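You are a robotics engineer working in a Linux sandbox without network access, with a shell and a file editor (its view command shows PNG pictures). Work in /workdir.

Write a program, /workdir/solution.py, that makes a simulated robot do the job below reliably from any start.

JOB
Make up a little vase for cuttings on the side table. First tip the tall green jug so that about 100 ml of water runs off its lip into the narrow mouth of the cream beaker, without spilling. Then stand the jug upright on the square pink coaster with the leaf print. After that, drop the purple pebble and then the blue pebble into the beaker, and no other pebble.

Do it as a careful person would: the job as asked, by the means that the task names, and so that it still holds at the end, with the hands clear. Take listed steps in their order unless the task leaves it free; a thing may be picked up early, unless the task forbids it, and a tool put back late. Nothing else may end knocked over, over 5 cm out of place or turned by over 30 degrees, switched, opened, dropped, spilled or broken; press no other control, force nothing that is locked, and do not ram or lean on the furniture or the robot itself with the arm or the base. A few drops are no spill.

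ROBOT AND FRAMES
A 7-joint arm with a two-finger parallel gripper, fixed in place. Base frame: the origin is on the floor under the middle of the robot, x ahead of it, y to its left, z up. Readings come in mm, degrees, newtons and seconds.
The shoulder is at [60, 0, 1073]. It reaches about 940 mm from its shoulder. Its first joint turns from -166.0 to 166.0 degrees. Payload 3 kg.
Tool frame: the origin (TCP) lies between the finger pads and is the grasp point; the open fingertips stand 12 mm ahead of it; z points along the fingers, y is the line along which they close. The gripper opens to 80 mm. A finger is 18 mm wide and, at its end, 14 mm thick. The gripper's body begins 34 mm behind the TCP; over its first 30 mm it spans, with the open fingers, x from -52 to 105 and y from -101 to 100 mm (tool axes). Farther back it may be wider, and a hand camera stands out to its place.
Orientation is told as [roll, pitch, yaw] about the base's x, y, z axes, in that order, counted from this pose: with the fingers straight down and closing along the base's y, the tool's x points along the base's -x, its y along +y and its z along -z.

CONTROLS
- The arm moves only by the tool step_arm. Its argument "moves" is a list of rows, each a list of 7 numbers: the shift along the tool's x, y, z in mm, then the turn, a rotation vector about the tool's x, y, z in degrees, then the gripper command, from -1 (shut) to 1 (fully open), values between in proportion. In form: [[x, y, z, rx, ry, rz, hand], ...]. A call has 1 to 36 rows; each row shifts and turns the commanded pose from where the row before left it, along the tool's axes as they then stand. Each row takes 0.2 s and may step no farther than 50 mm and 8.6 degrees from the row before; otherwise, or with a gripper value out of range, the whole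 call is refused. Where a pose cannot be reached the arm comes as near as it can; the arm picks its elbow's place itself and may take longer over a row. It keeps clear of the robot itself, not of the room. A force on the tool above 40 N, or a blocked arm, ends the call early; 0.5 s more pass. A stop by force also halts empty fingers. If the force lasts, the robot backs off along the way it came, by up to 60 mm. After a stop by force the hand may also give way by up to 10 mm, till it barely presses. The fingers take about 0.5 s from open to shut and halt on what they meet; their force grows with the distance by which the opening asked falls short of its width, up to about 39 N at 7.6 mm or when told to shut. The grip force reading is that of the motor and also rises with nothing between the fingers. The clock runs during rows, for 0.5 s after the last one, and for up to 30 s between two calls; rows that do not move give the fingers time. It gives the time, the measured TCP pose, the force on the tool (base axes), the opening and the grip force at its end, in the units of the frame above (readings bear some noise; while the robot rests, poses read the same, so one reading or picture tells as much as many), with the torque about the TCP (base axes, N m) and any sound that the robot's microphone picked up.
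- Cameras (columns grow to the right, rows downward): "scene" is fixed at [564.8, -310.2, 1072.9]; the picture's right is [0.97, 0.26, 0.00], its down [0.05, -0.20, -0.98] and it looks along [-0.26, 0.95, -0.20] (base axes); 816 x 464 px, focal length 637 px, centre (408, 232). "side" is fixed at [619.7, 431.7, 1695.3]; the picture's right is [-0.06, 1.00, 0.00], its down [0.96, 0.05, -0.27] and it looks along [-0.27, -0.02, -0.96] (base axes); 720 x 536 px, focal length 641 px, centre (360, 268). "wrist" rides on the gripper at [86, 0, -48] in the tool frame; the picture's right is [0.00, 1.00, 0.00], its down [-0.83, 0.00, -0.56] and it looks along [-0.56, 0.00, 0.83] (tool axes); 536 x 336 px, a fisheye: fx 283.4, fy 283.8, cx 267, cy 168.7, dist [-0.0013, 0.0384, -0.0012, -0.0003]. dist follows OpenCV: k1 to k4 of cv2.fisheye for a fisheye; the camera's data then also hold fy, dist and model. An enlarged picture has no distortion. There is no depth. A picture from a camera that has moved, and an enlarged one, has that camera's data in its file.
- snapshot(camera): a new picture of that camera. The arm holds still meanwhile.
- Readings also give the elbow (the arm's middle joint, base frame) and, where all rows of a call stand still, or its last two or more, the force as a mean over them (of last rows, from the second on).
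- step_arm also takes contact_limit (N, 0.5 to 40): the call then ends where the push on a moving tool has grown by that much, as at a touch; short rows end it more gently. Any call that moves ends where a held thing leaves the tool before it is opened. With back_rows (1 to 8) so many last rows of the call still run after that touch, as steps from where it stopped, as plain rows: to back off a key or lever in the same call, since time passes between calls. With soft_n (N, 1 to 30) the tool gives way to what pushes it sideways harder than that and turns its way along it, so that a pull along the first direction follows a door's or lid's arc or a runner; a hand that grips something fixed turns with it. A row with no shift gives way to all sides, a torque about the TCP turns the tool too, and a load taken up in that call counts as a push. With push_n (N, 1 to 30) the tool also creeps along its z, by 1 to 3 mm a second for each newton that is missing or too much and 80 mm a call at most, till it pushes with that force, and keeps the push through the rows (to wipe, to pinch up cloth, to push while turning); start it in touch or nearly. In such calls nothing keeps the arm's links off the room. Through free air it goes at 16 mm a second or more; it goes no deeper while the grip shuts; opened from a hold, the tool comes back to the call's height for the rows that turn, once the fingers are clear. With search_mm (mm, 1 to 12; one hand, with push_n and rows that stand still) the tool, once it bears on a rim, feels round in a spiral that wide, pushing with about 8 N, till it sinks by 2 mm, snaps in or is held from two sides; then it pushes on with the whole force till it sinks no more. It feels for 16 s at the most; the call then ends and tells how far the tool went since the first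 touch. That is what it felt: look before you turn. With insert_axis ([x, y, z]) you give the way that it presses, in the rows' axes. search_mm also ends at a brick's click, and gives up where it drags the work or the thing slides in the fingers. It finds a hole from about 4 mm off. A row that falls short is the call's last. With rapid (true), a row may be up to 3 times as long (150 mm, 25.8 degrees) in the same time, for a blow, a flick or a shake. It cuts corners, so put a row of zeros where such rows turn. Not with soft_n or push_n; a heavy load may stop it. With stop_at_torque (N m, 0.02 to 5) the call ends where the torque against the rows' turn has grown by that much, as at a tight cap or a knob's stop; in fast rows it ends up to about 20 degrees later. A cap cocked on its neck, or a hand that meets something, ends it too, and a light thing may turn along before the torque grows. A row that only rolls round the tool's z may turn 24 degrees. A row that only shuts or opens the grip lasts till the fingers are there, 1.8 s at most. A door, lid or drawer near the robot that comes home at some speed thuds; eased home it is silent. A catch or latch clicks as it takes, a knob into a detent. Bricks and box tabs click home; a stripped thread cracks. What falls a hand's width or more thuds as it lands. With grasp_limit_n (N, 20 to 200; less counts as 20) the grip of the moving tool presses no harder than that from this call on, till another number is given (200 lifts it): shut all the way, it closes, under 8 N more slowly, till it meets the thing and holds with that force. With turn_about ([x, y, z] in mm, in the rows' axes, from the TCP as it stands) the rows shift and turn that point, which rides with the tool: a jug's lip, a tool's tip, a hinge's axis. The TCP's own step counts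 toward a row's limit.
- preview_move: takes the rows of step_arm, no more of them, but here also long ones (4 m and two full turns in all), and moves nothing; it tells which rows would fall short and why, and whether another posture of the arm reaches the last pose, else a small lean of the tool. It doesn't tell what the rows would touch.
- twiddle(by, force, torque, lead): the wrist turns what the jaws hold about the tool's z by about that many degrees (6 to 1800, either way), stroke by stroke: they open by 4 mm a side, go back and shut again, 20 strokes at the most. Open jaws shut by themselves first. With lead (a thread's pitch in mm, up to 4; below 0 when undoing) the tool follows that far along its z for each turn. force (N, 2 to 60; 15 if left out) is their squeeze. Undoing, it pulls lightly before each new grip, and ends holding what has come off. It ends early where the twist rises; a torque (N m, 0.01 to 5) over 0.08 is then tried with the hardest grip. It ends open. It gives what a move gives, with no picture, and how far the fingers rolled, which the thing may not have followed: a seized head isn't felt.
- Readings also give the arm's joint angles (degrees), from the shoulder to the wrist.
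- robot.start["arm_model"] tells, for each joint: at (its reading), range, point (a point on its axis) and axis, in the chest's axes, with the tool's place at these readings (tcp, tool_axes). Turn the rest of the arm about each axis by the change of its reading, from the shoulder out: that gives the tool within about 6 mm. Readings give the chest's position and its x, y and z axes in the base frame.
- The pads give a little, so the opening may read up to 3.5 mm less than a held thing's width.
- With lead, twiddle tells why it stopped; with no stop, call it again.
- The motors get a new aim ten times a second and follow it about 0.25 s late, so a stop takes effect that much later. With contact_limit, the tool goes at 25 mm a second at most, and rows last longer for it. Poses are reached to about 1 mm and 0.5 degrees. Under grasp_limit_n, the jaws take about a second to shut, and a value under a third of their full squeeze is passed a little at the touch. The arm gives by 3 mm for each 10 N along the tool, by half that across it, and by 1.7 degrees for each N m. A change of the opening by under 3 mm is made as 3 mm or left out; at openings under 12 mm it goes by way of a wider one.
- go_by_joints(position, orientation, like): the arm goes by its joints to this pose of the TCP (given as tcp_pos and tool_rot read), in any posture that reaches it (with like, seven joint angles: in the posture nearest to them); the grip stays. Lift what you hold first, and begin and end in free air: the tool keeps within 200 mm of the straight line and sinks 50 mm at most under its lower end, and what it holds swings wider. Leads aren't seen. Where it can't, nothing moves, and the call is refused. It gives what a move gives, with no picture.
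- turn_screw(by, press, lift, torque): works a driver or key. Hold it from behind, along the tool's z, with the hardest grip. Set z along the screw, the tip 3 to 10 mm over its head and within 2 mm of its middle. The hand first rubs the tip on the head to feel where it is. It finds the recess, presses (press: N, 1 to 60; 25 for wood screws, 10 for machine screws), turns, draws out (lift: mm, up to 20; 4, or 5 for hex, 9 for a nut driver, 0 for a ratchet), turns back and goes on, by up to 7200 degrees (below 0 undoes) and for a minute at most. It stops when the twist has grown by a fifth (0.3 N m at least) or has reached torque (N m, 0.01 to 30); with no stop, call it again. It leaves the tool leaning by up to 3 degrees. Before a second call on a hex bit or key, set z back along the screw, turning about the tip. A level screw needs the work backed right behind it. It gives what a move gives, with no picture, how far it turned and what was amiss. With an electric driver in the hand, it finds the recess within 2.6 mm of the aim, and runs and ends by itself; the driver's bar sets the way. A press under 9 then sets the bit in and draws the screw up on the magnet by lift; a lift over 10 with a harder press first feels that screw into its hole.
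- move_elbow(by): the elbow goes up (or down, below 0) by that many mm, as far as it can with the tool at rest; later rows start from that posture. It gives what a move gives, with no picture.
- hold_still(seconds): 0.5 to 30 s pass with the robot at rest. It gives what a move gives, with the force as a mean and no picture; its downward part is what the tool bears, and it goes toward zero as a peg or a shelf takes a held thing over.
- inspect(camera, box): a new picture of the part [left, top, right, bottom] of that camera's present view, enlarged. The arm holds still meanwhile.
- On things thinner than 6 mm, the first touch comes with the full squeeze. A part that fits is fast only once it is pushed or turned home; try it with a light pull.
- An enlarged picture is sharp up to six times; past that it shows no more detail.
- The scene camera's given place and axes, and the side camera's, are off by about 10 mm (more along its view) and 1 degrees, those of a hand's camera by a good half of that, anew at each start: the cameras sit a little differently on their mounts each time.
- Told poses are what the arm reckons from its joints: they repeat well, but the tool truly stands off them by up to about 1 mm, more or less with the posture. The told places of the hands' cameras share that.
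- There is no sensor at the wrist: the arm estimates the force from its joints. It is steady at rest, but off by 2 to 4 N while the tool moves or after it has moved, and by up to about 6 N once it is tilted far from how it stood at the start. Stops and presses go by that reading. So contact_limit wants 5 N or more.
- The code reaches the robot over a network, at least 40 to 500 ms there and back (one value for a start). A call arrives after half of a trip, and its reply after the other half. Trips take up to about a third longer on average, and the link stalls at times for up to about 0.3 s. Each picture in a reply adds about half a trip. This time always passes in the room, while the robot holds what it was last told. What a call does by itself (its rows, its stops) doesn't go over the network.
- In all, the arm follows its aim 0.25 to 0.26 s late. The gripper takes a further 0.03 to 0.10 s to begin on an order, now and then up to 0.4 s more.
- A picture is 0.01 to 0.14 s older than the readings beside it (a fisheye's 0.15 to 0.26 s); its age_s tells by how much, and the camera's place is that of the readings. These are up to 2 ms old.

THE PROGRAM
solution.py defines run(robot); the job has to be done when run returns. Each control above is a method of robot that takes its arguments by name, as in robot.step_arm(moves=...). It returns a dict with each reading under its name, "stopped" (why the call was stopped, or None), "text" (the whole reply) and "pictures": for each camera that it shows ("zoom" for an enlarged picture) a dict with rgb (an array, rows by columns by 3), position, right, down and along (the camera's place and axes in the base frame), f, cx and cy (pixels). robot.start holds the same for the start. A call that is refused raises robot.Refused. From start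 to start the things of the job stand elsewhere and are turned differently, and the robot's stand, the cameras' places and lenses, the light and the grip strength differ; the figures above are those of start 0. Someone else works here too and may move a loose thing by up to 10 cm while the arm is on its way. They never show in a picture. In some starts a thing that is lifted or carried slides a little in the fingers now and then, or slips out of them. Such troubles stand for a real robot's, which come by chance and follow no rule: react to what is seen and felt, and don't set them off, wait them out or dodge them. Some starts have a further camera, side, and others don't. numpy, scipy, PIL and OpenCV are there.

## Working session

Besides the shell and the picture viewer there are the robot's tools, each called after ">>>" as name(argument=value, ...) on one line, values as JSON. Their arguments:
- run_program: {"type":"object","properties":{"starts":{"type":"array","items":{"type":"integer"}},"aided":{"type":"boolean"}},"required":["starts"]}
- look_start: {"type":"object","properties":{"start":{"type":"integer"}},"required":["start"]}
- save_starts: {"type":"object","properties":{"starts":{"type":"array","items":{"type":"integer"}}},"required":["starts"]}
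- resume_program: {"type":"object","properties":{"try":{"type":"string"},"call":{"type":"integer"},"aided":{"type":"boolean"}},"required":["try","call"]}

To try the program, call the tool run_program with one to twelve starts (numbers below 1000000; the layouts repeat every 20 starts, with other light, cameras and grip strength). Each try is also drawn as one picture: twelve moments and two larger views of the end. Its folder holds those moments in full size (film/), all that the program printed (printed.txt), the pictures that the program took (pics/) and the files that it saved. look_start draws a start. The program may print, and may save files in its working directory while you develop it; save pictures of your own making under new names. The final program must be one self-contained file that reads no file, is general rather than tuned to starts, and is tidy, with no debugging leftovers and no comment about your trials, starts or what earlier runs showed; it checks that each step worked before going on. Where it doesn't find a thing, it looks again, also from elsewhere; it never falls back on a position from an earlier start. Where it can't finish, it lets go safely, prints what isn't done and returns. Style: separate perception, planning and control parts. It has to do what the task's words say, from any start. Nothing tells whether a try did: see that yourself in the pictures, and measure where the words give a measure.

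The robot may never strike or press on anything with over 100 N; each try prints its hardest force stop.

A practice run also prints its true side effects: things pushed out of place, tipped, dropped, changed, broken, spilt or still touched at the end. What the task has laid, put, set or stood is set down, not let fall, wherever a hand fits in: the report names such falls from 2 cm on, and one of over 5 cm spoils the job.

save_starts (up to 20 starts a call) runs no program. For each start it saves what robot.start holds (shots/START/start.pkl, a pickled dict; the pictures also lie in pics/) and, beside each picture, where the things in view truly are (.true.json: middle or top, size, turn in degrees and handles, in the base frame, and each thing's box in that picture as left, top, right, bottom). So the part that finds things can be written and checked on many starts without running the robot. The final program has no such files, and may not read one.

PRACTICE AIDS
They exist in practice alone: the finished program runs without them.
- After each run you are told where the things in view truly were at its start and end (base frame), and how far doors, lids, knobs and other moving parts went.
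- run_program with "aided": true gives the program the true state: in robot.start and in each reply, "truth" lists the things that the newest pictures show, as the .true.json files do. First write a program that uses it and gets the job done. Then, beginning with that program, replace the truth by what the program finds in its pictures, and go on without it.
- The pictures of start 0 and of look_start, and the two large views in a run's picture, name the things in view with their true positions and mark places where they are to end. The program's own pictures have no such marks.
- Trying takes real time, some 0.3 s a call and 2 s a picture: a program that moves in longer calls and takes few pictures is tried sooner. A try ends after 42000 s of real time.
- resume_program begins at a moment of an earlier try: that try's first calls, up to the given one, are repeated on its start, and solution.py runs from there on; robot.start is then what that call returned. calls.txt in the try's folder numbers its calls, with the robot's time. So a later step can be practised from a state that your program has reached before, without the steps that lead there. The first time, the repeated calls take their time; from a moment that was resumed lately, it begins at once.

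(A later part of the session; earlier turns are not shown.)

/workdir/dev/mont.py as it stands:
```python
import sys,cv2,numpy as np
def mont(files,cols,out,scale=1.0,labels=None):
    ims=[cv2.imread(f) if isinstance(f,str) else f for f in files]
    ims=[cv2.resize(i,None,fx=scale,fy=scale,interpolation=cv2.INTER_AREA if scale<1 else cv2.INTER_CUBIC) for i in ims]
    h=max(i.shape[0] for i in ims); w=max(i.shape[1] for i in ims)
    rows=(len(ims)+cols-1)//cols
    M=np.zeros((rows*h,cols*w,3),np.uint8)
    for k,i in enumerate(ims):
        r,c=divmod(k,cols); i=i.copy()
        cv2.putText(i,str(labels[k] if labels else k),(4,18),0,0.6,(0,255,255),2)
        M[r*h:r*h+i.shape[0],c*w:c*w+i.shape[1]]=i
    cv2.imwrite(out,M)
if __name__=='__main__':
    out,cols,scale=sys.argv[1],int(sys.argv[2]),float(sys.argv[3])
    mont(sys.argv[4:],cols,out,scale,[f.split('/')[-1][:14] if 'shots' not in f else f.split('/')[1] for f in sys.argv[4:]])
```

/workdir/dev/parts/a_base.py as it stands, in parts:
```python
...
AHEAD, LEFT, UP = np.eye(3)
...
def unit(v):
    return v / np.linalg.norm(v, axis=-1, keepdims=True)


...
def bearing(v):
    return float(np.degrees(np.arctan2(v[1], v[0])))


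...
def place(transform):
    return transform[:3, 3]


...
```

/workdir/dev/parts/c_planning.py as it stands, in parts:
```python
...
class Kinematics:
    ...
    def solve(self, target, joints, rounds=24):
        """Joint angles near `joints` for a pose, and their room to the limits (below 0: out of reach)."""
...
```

```bash
cd /workdir; cat dev/parts/d_control.py dev/aided_job.py dev/showlog.py
```

```text
# ---------------------------------------------------------------------------------------------
# Control
# ---------------------------------------------------------------------------------------------

ROW_SECONDS, MAX_ROWS, FULL_OPENING = 0.2, 36, 80.0


class Arm:
    """Moves the tool through poses and keeps the latest readings."""

    def __init__(self, robot):
        self.robot = robot
        self.readings = robot.start
        self.command = 1.0

    @property
    def tool(self):
        axes = Rotation.from_euler("xyz", self.readings["tool_rot"], degrees=True).as_matrix() @ TOOL_DOWN
        return pose(axes, np.array(self.readings["tcp_pos"], dtype=float))

    @property
    def opening(self):
        return self.readings["opening"]

    def row(self, start, end):
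        step = inverse(start) @ end
        return [float(v) for v in (*place(step), *spin_vector(step[:3, :3]), self.command)]

    def leg(self, start, end, speed, turn_rate, pivot):
        """The poses, one to a row, that carry the tool's point `pivot` in a straight line."""
        turn = spin_vector(start[:3, :3].T @ end[:3, :3])
        first, last = apply(start, pivot), apply(end, pivot)
        length = np.linalg.norm(last - first)
        swing = np.radians(np.linalg.norm(turn)) * np.linalg.norm(pivot)
        count = max(1, int(np.ceil(max(length / speed, np.linalg.norm(turn) / turn_rate,
                                       (length + swing) / 240) / ROW_SECONDS - 1e-6)))
        return [pose(start[:3, :3] @ spin(turn * part), first + (last - first) * part, pivot)
                for part in np.arange(1, count + 1) / count]

    def follow(self, poses, **options):
        """Runs through poses, one to a row."""
        poses = [self.tool, *poses]
        rows = [self.row(start, end) for start, end in zip(poses, poses[1:])]
        for first in range(0, len(rows), MAX_ROWS):
            self.readings = self.robot.step_arm(moves=rows[first:first + MAX_ROWS], **options)
            if self.readings["stopped"]:
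                raise Trouble(self.readings["stopped"])

    def move(self, *targets, speed=200.0, turn_rate=40.0, pivot=np.zeros(3), exact=False):
        """Goes through the targets and checks that it arrived; with `exact` it trims what is left."""
        poses = [self.tool]
        for target in targets:
            poses += self.leg(poses[-1], target, speed, turn_rate, pivot)
        self.follow(poses[1:])
        if self.miss(targets[-1]) > (1.2 if exact else 5.0):
            self.follow(self.leg(self.tool, targets[-1], speed / 2, turn_rate / 2, pivot))
        if self.miss(targets[-1]) > 10.0:
            raise Trouble("the arm fell short of its aim")

    def miss(self, target):
        step = inverse(self.tool) @ target
        return max(np.linalg.norm(place(step)), 2 * np.linalg.norm(spin_vector(step[:3, :3])))

    def swing(self, target, joints):
        """Goes by the joints, for large turns of the hand in free air."""
        angles = Rotation.from_matrix(target[:3, :3] @ TOOL_DOWN.T).as_euler("xyz", degrees=True)
        self.readings = self.robot.go_by_joints(position=place(target).tolist(), orientation=angles.tolist(),
                                                like=joints.tolist())
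        if self.readings["stopped"]:
            raise Trouble(self.readings["stopped"])

    def set_opening(self, opening):
        """Sets the opening that the fingers take during the next move."""
        self.command = 2 * opening / FULL_OPENING - 1

    def grip(self, opening, rows=4, **options):
        self.set_opening(opening)
        self.follow([self.tool] * rows, **options)

    def rest(self, seconds):
        self.readings = self.robot.hold_still(seconds=seconds)


import os,pickle,json
def T(rep,name):
    return [t for t in rep['truth'] if name in t['name']]
def true_jug(t):
    h=heading(t['yaw']+90.); c=np.array(t['centre'],float)-26.5*h; c[2]=t['foot_top_z'][0]
    return standing(c,t['yaw']+90.)
def true_thing(t):
    return standing(np.array([*t['centre'][:2],t['foot_top_z'][0]],float),t['yaw'])
def run(robot):
    arm=Arm(robot); pl=Planner(robot.start); log=[]; W={}
    def upd(rep):
        for t in rep['truth']:
            if 'jug' in t['name'] and t['tilt']<2 and t['foot_top_z'][0]<697: W['jug']=true_jug(t)
            if 'beaker' in t['name']: W['beaker']=true_thing(t)
            if 'coaster' in t['name']: W['coaster']=true_thing(t)
        if len(T(rep,'pebble'))>=2: W['peb']=[true_thing(t) for t in T(rep,'pebble')]
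    def snap(tag,zoom=None,r=60):
        rep=robot.snapshot(camera='wrist'); pic=rep['pictures']['wrist']; upd(rep)
        e=dict(tag=tag,pic=pic,truth=rep['truth'],tool=arm.tool,q=arm.readings['joint angles'],opening=arm.opening,force=arm.readings['gripper_force'])
        if zoom is not None:
            import sys; sys.path.insert(0,'/workdir/dev'); import lib
            e['zoom']=robot.inspect(camera='wrist',box=[int(v) for v in lib.boxof(pic,zoom,r)])['pictures']['zoom']
        log.append(e); pickle.dump(log,open('log.pkl','wb'))
    upd(robot.start); peb0=list(W['peb'])
    J=place(W['jug']); table=J[2]; out=pl.outward(J)
    def go(t): arm.move(*pl.route(arm.tool,t))
    def look(eye,target,top,tag,**k):
        go(camera_pose(eye,target,top)); snap(tag,**k)
    try:
        arm.move(shifted(arm.tool,UP*(table+470-place(arm.tool)[2])))
        e=pl.within_reach(J,640)+UP*540; look(e,e-UP,out-25,'A')
        mid=(J+place(W['beaker'])+place(W['coaster']))/3; e=pl.within_reach(mid,620)
        look(e+UP*470,e,out-110,'B'); look(e+UP*470,e,out+105,'C')
        go(hand_down(pl.within_reach(mid-heading(out)*100,560)+UP*400,out+180)); snap('D')
        J=place(W['jug'])
        look(J+UP*390,J,out-25,'F',zoom=J+UP*230,r=60)
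        posts=lambda:[(place(W['beaker']),BEAKER_RADIUS,BEAKER_HEIGHT)]+[(place(p),18,19) for p in W['peb']]
        turn=pl.jug_turn(W['jug'],W['beaker'],posts())
        if turn:
            J=place(W['jug']); y=out+225-turn/2
            arm.set_opening(40); go(hand_down(J+UP*330,y)); arm.move(hand_down(J+UP*275,y)); snap('T0')
            arm.move(hand_down(J+UP*222,y),speed=80); arm.grip(80,5); o=arm.opening; f=arm.readings['force'][2]
            arm.move(pose(hand_down(J,y+turn/2)[:3,:3],place(arm.tool)),pose(hand_down(J,y+turn)[:3,:3],place(arm.tool)),turn_rate=35)
            arm.grip(40); arm.move(hand_down(J+UP*330,y+turn)); want=yaw_of(W['jug'])+turn
            look(pl.within_reach(J,700)+UP*420,J,out-25,'F2'); print('turn',round(turn),'o',o,'Fz',f,'left',round(wrap(want-yaw_of(W['jug']))),round(gap(J,place(W['jug']))))
        g=W['jug']@handle_grip(); pre=shifted(backed(g,75),UP*15); high=shifted(pre,UP*230)
        arm.set_opening(HANDLE_OPENING); arm.move(shifted(arm.tool,UP*50)); arm.swing(high,pl.posture(high)[0]); snap('H')
        arm.move(pre); snap('P'); g=W['jug']@handle_grip()
        arm.move(backed(g,30),g,speed=70,exact=True); snap('G0'); jug=W['jug']
        arm.grip(0,6); snap('G1'); held=inverse(arm.tool)@jug; F=arm.readings['gripper_force']
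        def carry(*jugs,**k): arm.move(*[j@inverse(held) for j in jugs],pivot=apply(held,TOE),**k)
        L=lift_off(jug); carry(L[0],speed=50,turn_rate=15); fz=arm.readings['force'][2]; snap('L0'); carry(*L[1:],speed=90,turn_rate=20); snap('L1')
        az=pl.pour_bearing(W['beaker'],held); B=place(W['beaker'])
        carry(peeking(B,az,45,115,74),speed=100,turn_rate=20); snap('K',zoom=B+UP*70,r=62)
        carry(pouring(W['beaker'],az,74,100),pouring(W['beaker'],az,75,30),speed=90); snap('Q'); oq=arm.opening
        carry(pouring(W['beaker'],az,72,115),speed=90)
        C=place(W['coaster']); az2=pl.outward(C)+5
        carry(peeking(C,az2,-60,200,70),speed=110,turn_rate=20); snap('KC'); C=place(W['coaster'])+UP*5
        hp,sc=pl.best_handle(C,posts(),range(150,245,15),185,[place(p) for p in peb0[:2]]); S=set_down(C,hp)
        carry(*S[:2],speed=100,turn_rate=20); snap('S1'); carry(*S[2:],speed=40,turn_rate=12); fz2=arm.readings['force'][2]; snap('S2')
        arm.grip(HANDLE_OPENING); g=arm.tool; arm.move(backed(g,30),shifted(backed(g,75),UP*15),speed=80); snap('R')
        arm.move(shifted(arm.tool,UP*230))
        print('F',F,'oq',oq,'fz',fz,fz2,'az',round(az-pl.outward(B)),'hp',round(hp-pl.outward(C)),round(sc),'off',place(inverse(standing(C,hp))@W['jug'])[:2].round())
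        e=pl.within_reach(C-heading(pl.outward(C))*170,620); v=camera_pose(e+UP*520,e,pl.outward(e)-25); arm.swing(v,pl.posture(v)[0]); snap('V')
        for k in range(2):
            p=min(W['peb'],key=lambda q:gap(place(q),place(peb0[k]))); P=place(p); B=place(W['beaker'])
            arm.set_opening(PEBBLE_OPENING); look(pl.within_reach(P,650)+UP*370,P,pl.outward(P)-25,'N%d'%k,zoom=P,r=60)
            p=min(W['peb'],key=lambda q:gap(place(q),P)); P=place(p)
            J=W['jug']; jp=jug_posts(J)
            others=[(place(q),17,19) for q in W['peb'] if gap(place(q),P)>5 and gap(place(q),B)>40]
            g=pl.pebble_grip(p,jp+others+[(B,BEAKER_RADIUS,BEAKER_HEIGHT)])
            go(shifted(backed(g,60),UP*220)); arm.move(shifted(backed(g,60),UP*40)); snap('M%d'%k)
            arm.move(backed(g,60),g,speed=90,exact=True); arm.grip(0,5); o=arm.opening
            arm.move(backed(g,50),shifted(backed(g,50),UP*60),speed=110); snap('U%d'%k)
            d=pl.pebble_drop(W['beaker'],arm.tool,jp); arm.move(*pl.route(arm.tool,shifted(d,UP*20)),speed=110); snap('O%d'%k)
            arm.move(d,speed=60); o2=arm.opening; arm.grip(o2+10); arm.move(shifted(d,UP*170))
            print('peb',k,'lean',round(180-tilt_of(g)),'yaw',round(wrap(yaw_of(g)-yaw_of(p))),o,o2,end='; ')
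            look(pl.within_reach(B,700)+UP*370,B,pl.outward(B)-25,'Z%d'%k,zoom=B+UP*50,r=62)
    except Trouble as e:
        print('TROUBLE',log[-1]['tag'] if log else '',e,arm.readings['joint angles'],arm.readings['text'][-100:])
import sys,pickle,cv2,glob
sys.path.insert(0,'/workdir/dev')
from mont import mont
# showlog.py cols scale runglob tags(comma, 'z' suffix = zoom)
cols,scale=int(sys.argv[1]),float(sys.argv[2]); ims=[];lab=[]
for d in sorted(sum([glob.glob('/workdir/runs/'+g) for g in sys.argv[3].split(',')],[]),key=lambda d:int(d.split('start')[1])):
    log=pickle.load(open(d+'/log.pkl','rb'))
    for t in (sys.argv[4].split(',') if len(sys.argv)>4 else [e['tag'] for e in log]):
        for e in log:
            if e['tag']==t.rstrip('z'): ims.append(e['zoom' if t.endswith('z') else 'pic']['rgb'][...,::-1]); lab.append(d.split('start')[1]+t)
mont(ims,cols,'/workdir/tmp/a.png',scale,lab)
```

```bash
cd /workdir; cat runs/023_start11/printed.txt | head -60; cat runs/023_start11/calls.txt | tail -30; python3 dev/showlog.py 4 0.7 023_start11
```

```text
turn -76 o 67.5 Fz -0.4 left 0 1
TROUBLE KC stopped in row 22: the force on the tool passed its limit at 41 N (the readings are from after the stop); the commanded pose is now the measured one [13.3, 58.4, 30.8, 61.3, 65.6, 79.3, -21.3] its limit at 41 N (the readings are from after the stop); the commanded pose is now the measured one
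15 29.7 s snapshot
16 31.4 s step_arm
17 38.0 s step_arm
18 41.2 s step_arm
19 43.1 s step_arm
20 44.5 s step_arm
21 49.4 s step_arm
22 49.6 s snapshot
23 51.1 s step_arm
24 55.1 s go_by_joints
25 55.4 s snapshot
26 57.4 s step_arm
27 57.7 s snapshot
28 59.8 s step_arm
29 60.1 s snapshot
30 62.3 s step_arm
31 62.6 s snapshot
32 64.5 s step_arm
33 64.8 s snapshot
34 67.3 s step_arm
35 67.5 s snapshot
36 70.7 s step_arm
37 70.9 s snapshot
38 71.3 s inspect
39 74.7 s step_arm
40 75.0 s snapshot
41 76.9 s step_arm
42 80.3 s step_arm
43 80.5 s snapshot
44 86.0 s step_arm
```

View /workdir/runs/023_start11/film.png

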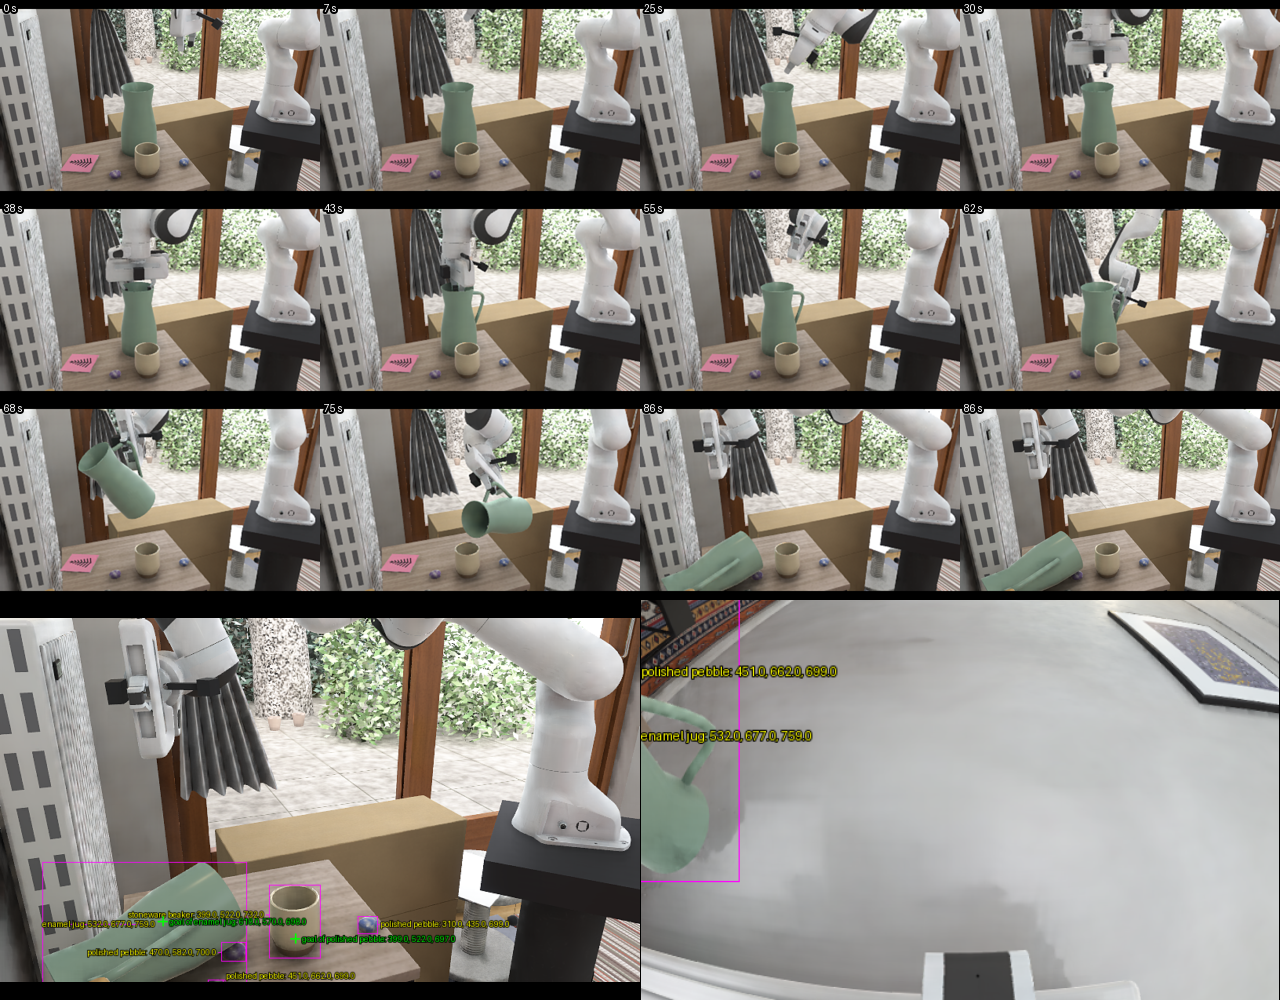

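```bash
cd /workdir; ls runs/023_start11 runs/023_start11/film; cat > tmp/t.py <<'E'
import pickle,sys,numpy as np
exec(open('/workdir/dev/parts/a_base.py').read()); exec(open('/workdir/dev/parts/c_planning.py').read())
log=pickle.load(open('/workdir/runs/023_start11/log.pkl','rb'))
np.set_printoptions(precision=1,suppress=True)
for e in log:
    print(e['tag'],place(e['tool']),e['opening'],e['force'],[ (t['name'][-6:],t['centre'],t['tilt']) for t in e['truth'] if 'jug' in t['name'] or 'coaster' in t['name']])
print(log[0]['truth'])
E
python3 tmp/t.py
```

```text
runs/023_start11:
calls.txt
film
film.png
log.pkl
pics
printed.txt
solution.py

runs/023_start11/film:
00_0s.png
01_7s.png
02_25s.png
03_30s.png
04_38s.png
05_43s.png
06_55s.png
07_62s.png
08_68s.png
09_75s.png
10_86s.png
11_86s.png
A [ 449.3  389.7 1142.2] 80.0 0.0 [('el jug', [511.0, 386.0, 805.0], 0), ('oaster', [618.0, 570.0, 692.0], 0)]
B [ 454.4  504.4 1071.7] 80.0 0.0 [('el jug', [511.0, 386.0, 805.0], 0), ('oaster', [618.0, 570.0, 692.0], 0)]
C [ 510.2  440.3 1071.5] 80.0 0.0 [('el jug', [511.0, 386.0, 805.0], 0), ('oaster', [618.0, 570.0, 692.0], 0)]
D [ 424.3  424.  1089.8] 80.0 0.2 [('el jug', [511.0, 386.0, 805.0], 0), ('oaster', [618.0, 570.0, 692.0], 0)]
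F [449.6 390.5 991.6] 80.0 0.0 [('el jug', [511.0, 386.0, 805.0], 0), ('oaster', [618.0, 570.0, 692.0], 0)]
T0 [491.5 402.9 964.7] 40.0 0.1 [('el jug', [511.0, 386.0, 805.0], 0), ('oaster', [618.0, 570.0, 692.0], 0)]
F2 [ 448.   390.4 1021.7] 40.0 0.0 [('el jug', [480.0, 380.0, 805.0], 0), ('oaster', [618.0, 570.0, 692.0], 0)]
H [ 477.3  253.4 1089.5] 34.0 0.1 [('el jug', [480.0, 380.0, 805.0], 0), ('oaster', [618.0, 570.0, 692.0], 0)]
P [478.1 255.1 859.8] 34.0 0.1 [('el jug', [480.0, 380.0, 805.0], 0), ('oaster', [618.0, 570.0, 692.0], 0)]
G0 [451.7 320.1 868.9] 34.0 0.2 [('el jug', [480.0, 380.0, 805.0], 0), ('oaster', [618.0, 570.0, 692.0], 0)]
G1 [451.7 319.8 868.8] 11.8 44.4 [('el jug', [480.0, 380.0, 805.0], 0), ('oaster', [618.0, 570.0, 692.0], 0)]
L0 [464.3 345.4 901.6] 12.0 44.1 [('el jug', [485.0, 390.0, 824.0], 14), ('oaster', [618.0, 570.0, 692.0], 0)]
L1 [ 512.6  437.3 1058.2] 11.8 44.0 [('el jug', [516.0, 446.0, 967.0], 40), ('oaster', [618.0, 570.0, 692.0], 0)]
K [ 495.7  442.3 1017.1] 12.0 43.8 [('el jug', [481.0, 402.0, 937.0], 74), ('oaster', [618.0, 570.0, 692.0], 0)]
Q [368.1 419.  935.4] 12.0 43.9 [('el jug', [354.0, 376.0, 856.0], 75), ('oaster', [618.0, 570.0, 692.0], 0)]
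KC [ 673.4  317.1 1011.4] 12.0 44.4 [('el jug', [649.0, 289.0, 928.0], 70), ('oaster', [618.0, 570.0, 692.0], 0)]
[{'name': 'enamel jug', 'centre': [511.0, 386.0, 805.0], 'size': [130.0, 183.0, 230.0], 'yaw': -131.0, 'tilt': 0, 'foot_top_z': [690.0, 920.0]}, {'name': 'stoneware beaker', 'centre': [399.0, 522.0, 732.0], 'size': [76.0, 72.0, 85.0], 'yaw': -167.0, 'tilt': 0, 'foot_top_z': [690.0, 775.0]}, {'name': 'printed coaster', 'centre': [618.0, 570.0, 692.0], 'size': [95.0, 95.0, 5.0], 'yaw': -70.0, 'tilt': 0, 'foot_top_z': [690.0, 695.0]}, {'name': 'polished pebble', 'centre': [478.0, 580.0, 699.0], 'size': [36.0, 27.0, 19.0], 'yaw': -137.0, 'tilt': 0, 'foot_top_z': [690.0, 709.0]}, {'name': 'polished pebble', 'centre': [310.0, 435.0, 699.0], 'size': [36.0, 27.0, 19.0], 'yaw': 71.0, 'tilt': 0, 'foot_top_z': [690.0, 709.0]}]
```

View /workdir/tmp/a.png

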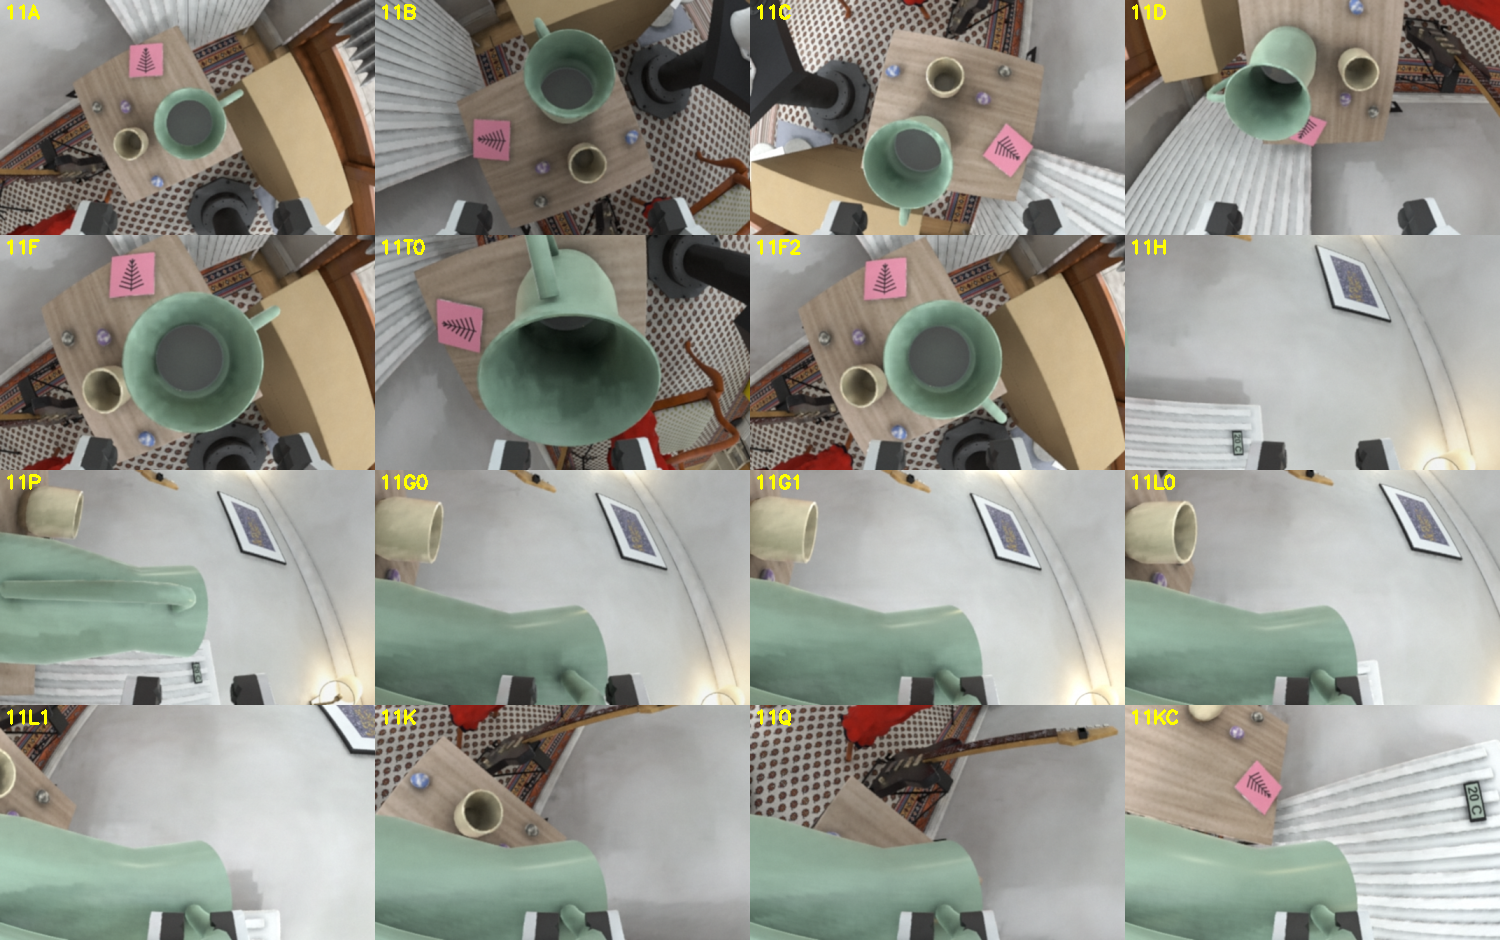

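```bash
cd /workdir; cat dev/lib.py | head -80; python3 dev/showlog.py 2 1.5 023_start11 KC,H,B,C
```

```text
import numpy as np, pickle, time, os
from scipy.spatial.transform import Rotation as Rot
R0=np.diag([-1.,1.,-1.])
def unit(v):
    v=np.asarray(v,float); return v/np.linalg.norm(v)
def rot_of(rpy): return Rot.from_euler('xyz',rpy,degrees=True).as_matrix()@R0
def rpy_of(R): return Rot.from_matrix(R@R0.T).as_euler('xyz',degrees=True)
def about(axis,deg): return Rot.from_rotvec(unit(axis)*np.radians(deg)).as_matrix()
def frame(z,x):
    z=unit(z); x=np.asarray(x,float); x=unit(x-z*(x@z)); return np.column_stack([x,np.cross(z,x),z])
def hdir(a): return np.array([np.cos(np.radians(a)),np.sin(np.radians(a)),0.])
UP=np.array([0,0,1.])
CAM_P=np.array([86,0,-48.]); CAM_R=np.column_stack([[0,1,0],[-0.827,0,-0.562],[-0.562,0,0.827]])
def look_pose(eye,target,right):
    a=unit(np.asarray(target,float)-eye); r=np.asarray(right,float); r=unit(r-a*(r@a)); d=np.cross(a,r)
    R=np.column_stack([r,d,a])@CAM_R.T
    R=Rot.from_matrix(R).as_matrix()
    return np.asarray(eye)-R@CAM_P,R
class Arm:
    def __init__(s,robot):
        s.r=robot; s.last=robot.start; s.hand=1.0; s.log=[]; s.n=0
    @property
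    def p(s): return np.array(s.last['tcp_pos'],float)
    @property
    def R(s): return rot_of(s.last['tool_rot'])
    def show(s,tag=''):
        l=s.last
        print(tag,'t',l['time_s'],'p',l['tcp_pos'],'r',l['tool_rot'],'F',l['force'],'T',l['wrist_torque'],'o',l['opening'],l['gripper_force'],'q',l['joint angles'],'stop',l['stopped'])
    def rows(s,poses,step=40,turn=7):
        p,R=s.p,s.R; out=[]
        for p2,R2 in poses:
            rv=Rot.from_matrix(R.T@R2).as_rotvec()
            n=int(max(1,np.ceil(np.linalg.norm(p2-p)/step),np.ceil(np.degrees(np.linalg.norm(rv))/turn)))
            d=(np.asarray(p2)-p)/n
            for i in range(n):
                out.append([*(R.T@d),*np.degrees(rv/n),s.hand]); R=R@Rot.from_rotvec(rv/n).as_matrix()
            p=np.asarray(p2,float)
        return [[float(v) for v in r] for r in out]
    def send(s,rows,**k):
        for i in range(0,len(rows),36):
            s.last=s.r.step_arm(moves=rows[i:i+36],**k)
            if s.last['stopped']: print('STOP',s.last['stopped']); break
        return s.last
    def go(s,p,R=None,step=40,turn=7,**k):
        return s.send(s.rows([(np.asarray(p,float),s.R if R is None else R)],step,turn),**k)
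    def path(s,poses,step=40,turn=7,**k): return s.send(s.rows(poses,step,turn),**k)
    def grip(s,h,n=4,**k):
        s.hand=h; return s.send([[0,0,0,0,0,0,h]]*n,**k)
    def joints(s,p,R,like=None):
        k={} if like is None else {'like':[float(v) for v in like]}
        s.last=s.r.go_by_joints(position=[float(v) for v in p],orientation=[float(v) for v in rpy_of(R)],**k); return s.last
    def keep(s,name,rep):
        pickle.dump(dict(rep),open(name+'.pkl','wb')); return rep
    def snap(s,cam,name):
        return s.keep(name,s.r.snapshot(camera=cam))
    def zoom(s,cam,box,name):
        return s.keep(name,s.r.inspect(camera=cam,box=[int(v) for v in box]))
def project(pic,P):
    d=np.atleast_2d(P)-pic['position']
    x,y,z=d@pic['right'],d@pic['down'],d@pic['along']
    if pic.get('model')=='fisheye':
        r=np.hypot(x,y); th=np.arctan2(r,z); k=pic['dist']; t2=th*th
        td=th*(1+t2*(k[0]+t2*(k[1]+t2*(k[2]+t2*k[3])))); sc=td/np.maximum(r,1e-9)
        return np.stack([pic['cx']+pic['f']*x*sc,pic['cy']+pic.get('fy',pic['f'])*y*sc],-1)
    return np.stack([pic['cx']+pic['f']*x/z,pic['cy']+pic.get('fy',pic['f'])*y/z],-1)
def truth(rep,name): return [t for t in rep['truth'] if name in t['name']]
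def boxof(pic,P,r):
    P=np.asarray(P,float); c=project(pic,P)[0]; s=r*pic['f']/np.linalg.norm(P-pic['position'])
    h,w=pic['rgb'].shape[:2]
    return [max(0,c[0]-s),max(0,c[1]-s),min(w,c[0]+s),min(h,c[1]+s)]
def jug_true(rep):
    t=truth(rep,'jug')[0]; h=hdir(t['yaw']+90)
    c=np.array(t['centre'])-26.5*h; c[2]=t['foot_top_z'][0]
    return c,h,t['yaw']+90
def tell(a,tag,cam='side'):
    r=a.r.snapshot(camera=cam); print(tag,[ (t['name'][-6:],t['centre'],t['yaw'],t['tilt'],t['foot_top_z']) for t in r['truth'] if 'jug' in t['name']]); return r
def brief(a,tag=''):
    l=a.last; print(tag,'p',l['tcp_pos'],'F',l['force'],'o',l['opening'],l['gripper_force'],l['stopped'] or '')
def peg_R(h,side,phi,lean=0):
    n=np.cross(UP,h)*side
```

View /workdir/tmp/a.png

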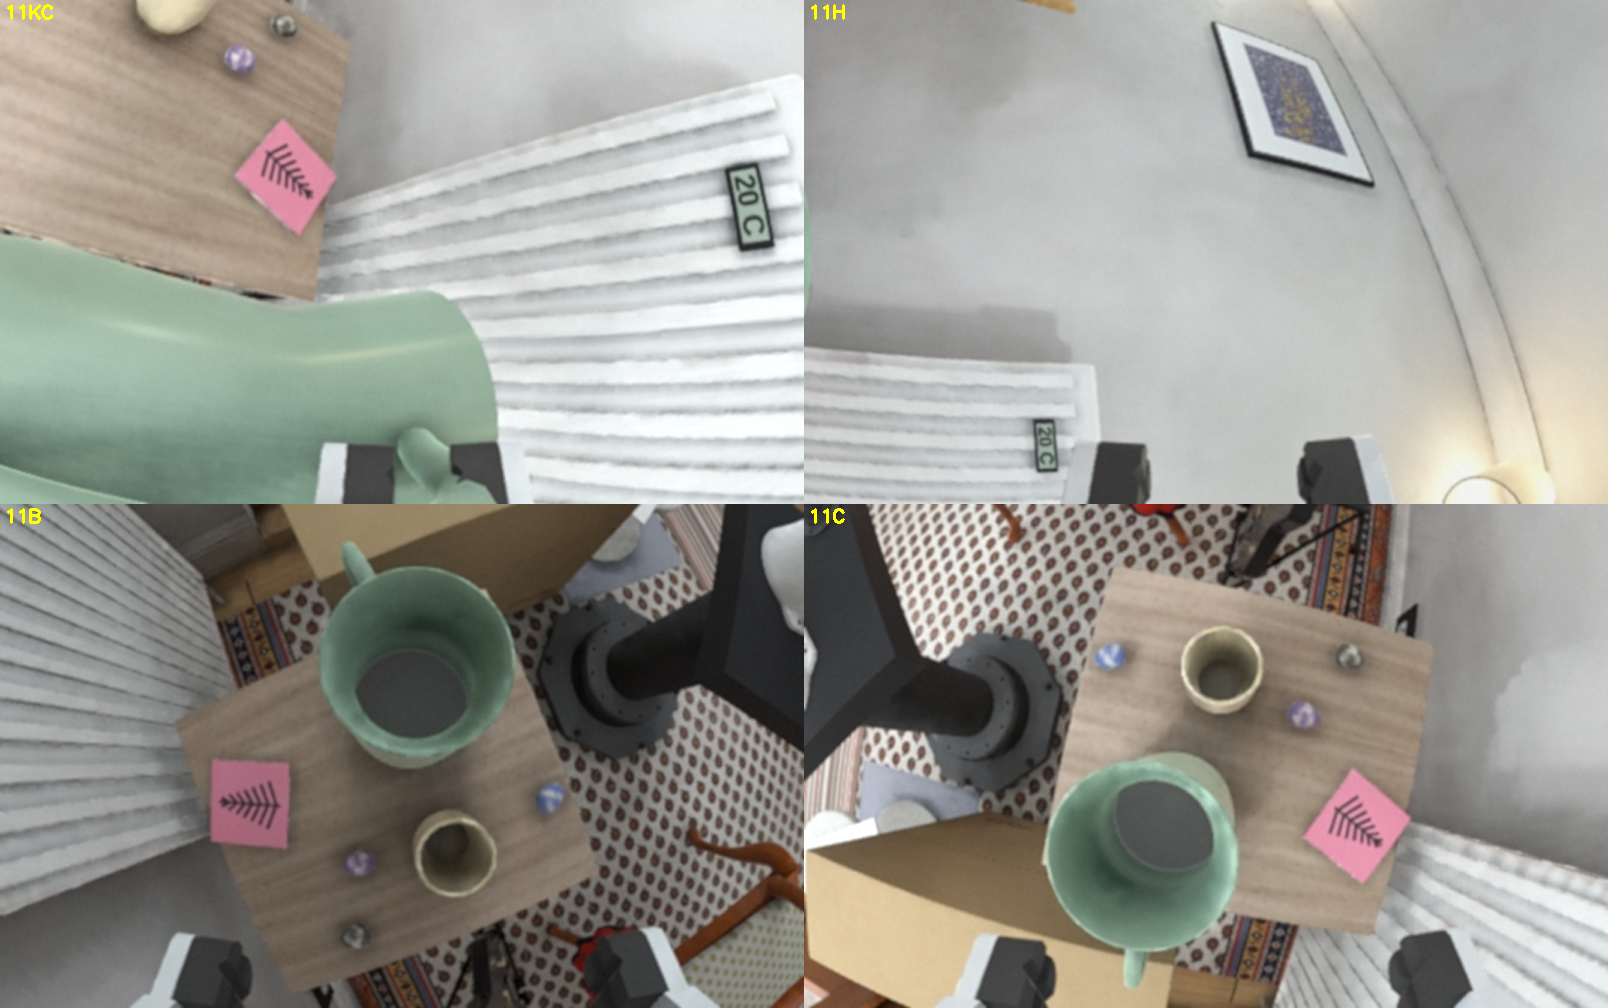

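```bash
cd /workdir; cat > tmp/t.py <<'E'
import pickle,sys,numpy as np
exec(open('/workdir/dev/parts/a_base.py').read()); exec(open('/workdir/dev/parts/c_planning.py').read())
log={e['tag']:e for e in pickle.load(open('/workdir/runs/023_start11/log.pkl','rb'))}
np.set_printoptions(precision=1,suppress=True)
def ray(pic,u,v):
    x,y=(u-pic['cx'])/pic['f'],(v-pic['cy'])/pic['fy']; td=np.hypot(x,y); th=td; k=pic['dist']
    for _ in range(10): t2=th*th; th=td/(1+t2*(k[0]+t2*(k[1]+t2*(k[2]+t2*k[3]))))
    return np.array(pic['position']),unit(np.array(pic['right'])*x/td*np.sin(th)+np.array(pic['down'])*y/td*np.sin(th)+np.array(pic['along'])*np.cos(th))
def tri(*rs):
    A=sum(np.eye(3)-np.outer(d,d) for o,d in rs); b=sum((np.eye(3)-np.outer(d,d))@o for o,d in rs); return np.linalg.solve(A,b)
P=lambda t:log[t]['pic']
D=tri(ray(P('KC'),749/1.5,207/1.5),ray(P('H'),241/1.5,445/1.5)); print('display',D)
print('top corner',tri(ray(P('KC'),800/1.5,75/1.5),ray(P('H'),289/1.5,366/1.5)))
def on(t,u,v,z=690):
    o,d=ray(P(t),u/1.5,v/1.5); return o+d*(z-o[2])/d[2]
a,b=on('C',628,143),on('C',569,428); c,d=on('C',313,63),on('B',597,873-504)
print(a,b,c,d, np.linalg.norm(a-b),np.linalg.norm(a-c))
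n=unit(np.cross(b-a,UP)); n*=np.sign(n@(a-c)); print('normal',n,bearing(n),'display beyond edge',(D-a)@n,'coaster',(np.array([618,570,690])-a)@n, 'shoulder',(np.array([60,0,690])-a)@n)
import json,glob
for s in range(20):
    t=json.load(open(glob.glob(f'/workdir/shots/{s}/pics/*scene.true.json')[0]))
    t=t if isinstance(t,list) else t.get('things',t)
    print(s,[(x['name'][-6:],x.get('centre',x.get('middle'))[:2]) for x in t])
E
python3 tmp/t.py
```

```text
display [ 743.   553.2 1096.2]
top corner [ 683.3  624.1 1158.8]
[502.2 777.5 690. ] [762.  527.4 690. ] [220.1 494.4 690. ] [195.6 501.4 690. ] 360.6348946581388 399.592161199324
normal [ 0.7  0.7 -0. ] 46.08626003118272 display beyond edge 5.501450372798412 coaster -69.12127059825772 shoulder -866.7552390205383
0 [('el jug', [512.0, 413.0]), ('beaker', [415.0, 521.0]), ('oaster', [647.0, 566.0]), ('pebble', [340.0, 421.0]), ('pebble', [286.0, 482.0])]
1 [('el jug', [553.0, 356.0]), ('beaker', [458.0, 571.0]), ('oaster', [608.0, 614.0]), ('pebble', [387.0, 375.0]), ('pebble', [450.0, 461.0])]
2 [('el jug', [546.0, 364.0]), ('beaker', [451.0, 487.0]), ('oaster', [657.0, 520.0]), ('pebble', [386.0, 407.0]), ('pebble', [352.0, 460.0])]
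3 [('el jug', [693.0, -5.0]), ('beaker', [743.0, 200.0]), ('oaster', [887.0, 135.0]), ('pebble', [649.0, 95.0]), ('pebble', [640.0, 220.0])]
4 [('el jug', [468.0, 284.0]), ('beaker', [413.0, 498.0]), ('oaster', [595.0, 468.0]), ('pebble', [393.0, 406.0]), ('pebble', [266.0, 361.0])]
5 [('el jug', [461.0, 220.0]), ('beaker', [358.0, 422.0]), ('oaster', [597.0, 334.0]), ('pebble', [417.0, 359.0]), ('pebble', [276.0, 284.0]), ('pebble', [409.0, 479.0])]
6 [('el jug', [526.0, 425.0]), ('beaker', [344.0, 610.0]), ('oaster', [594.0, 675.0]), ('pebble', [462.0, 540.0]), ('pebble', [384.0, 529.0])]
7 [('el jug', [469.0, 195.0]), ('beaker', [322.0, 418.0]), ('oaster', [537.0, 401.0]), ('pebble', [276.0, 241.0]), ('pebble', [325.0, 291.0]), ('pebble', [392.0, 463.0])]
8 [('el jug', [644.0, 404.0]), ('beaker', [475.0, 543.0]), ('oaster', [739.0, 534.0]), ('pebble', [577.0, 478.0]), ('pebble', [484.0, 400.0])]
9 [('el jug', [594.0, 283.0]), ('beaker', [471.0, 505.0]), ('oaster', [667.0, 480.0]), ('pebble', [503.0, 342.0]), ('pebble', [377.0, 388.0]), ('pebble', [542.0, 542.0])]
10 [('el jug', [495.0, 254.0]), ('beaker', [366.0, 310.0]), ('oaster', [665.0, 375.0]), ('pebble', [419.0, 148.0]), ('pebble', [246.0, 327.0])]
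11 [('el jug', [511.0, 386.0]), ('beaker', [399.0, 522.0]), ('oaster', [618.0, 570.0]), ('pebble', [478.0, 580.0]), ('pebble', [310.0, 435.0])]
12 [('el jug', [625.0, 455.0]), ('beaker', [415.0, 571.0]), ('oaster', [701.0, 600.0]), ('pebble', [520.0, 658.0]), ('pebble', [555.0, 548.0])]
13 [('el jug', [674.0, 271.0]), ('beaker', [496.0, 408.0]), ('oaster', [731.0, 529.0]), ('pebble', [530.0, 289.0]), ('pebble', [595.0, 396.0])]
14 [('el jug', [532.0, 436.0]), ('beaker', [455.0, 583.0]), ('oaster', [698.0, 593.0]), ('pebble', [365.0, 447.0]), ('pebble', [324.0, 585.0])]
15 [('el jug', [509.0, 268.0]), ('beaker', [445.0, 385.0]), ('oaster', [656.0, 365.0]), ('pebble', [354.0, 344.0]), ('pebble', [301.0, 402.0]), ('pebble', [457.0, 527.0])]
16 [('el jug', [600.0, 268.0]), ('beaker', [475.0, 475.0]), ('oaster', [731.0, 480.0]), ('pebble', [573.0, 422.0]), ('pebble', [368.0, 397.0])]
17 [('el jug', [533.0, 363.0]), ('beaker', [383.0, 545.0]), ('oaster', [660.0, 494.0]), ('pebble', [385.0, 427.0]), ('pebble', [438.0, 452.0])]
18 [('el jug', [509.0, 330.0]), ('beaker', [464.0, 509.0]), ('oaster', [614.0, 504.0]), ('pebble', [363.0, 403.0]), ('pebble', [288.0, 435.0])]
19 [('el jug', [532.0, 382.0]), ('beaker', [438.0, 528.0]), ('oaster', [602.0, 608.0]), ('pebble', [293.0, 544.0]), ('pebble', [324.0, 424.0])]
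```

```bash
cd /workdir; python3 dev/showlog.py 4 0.75 "023_start*,022_start6" B
```

```text
(no output)
```

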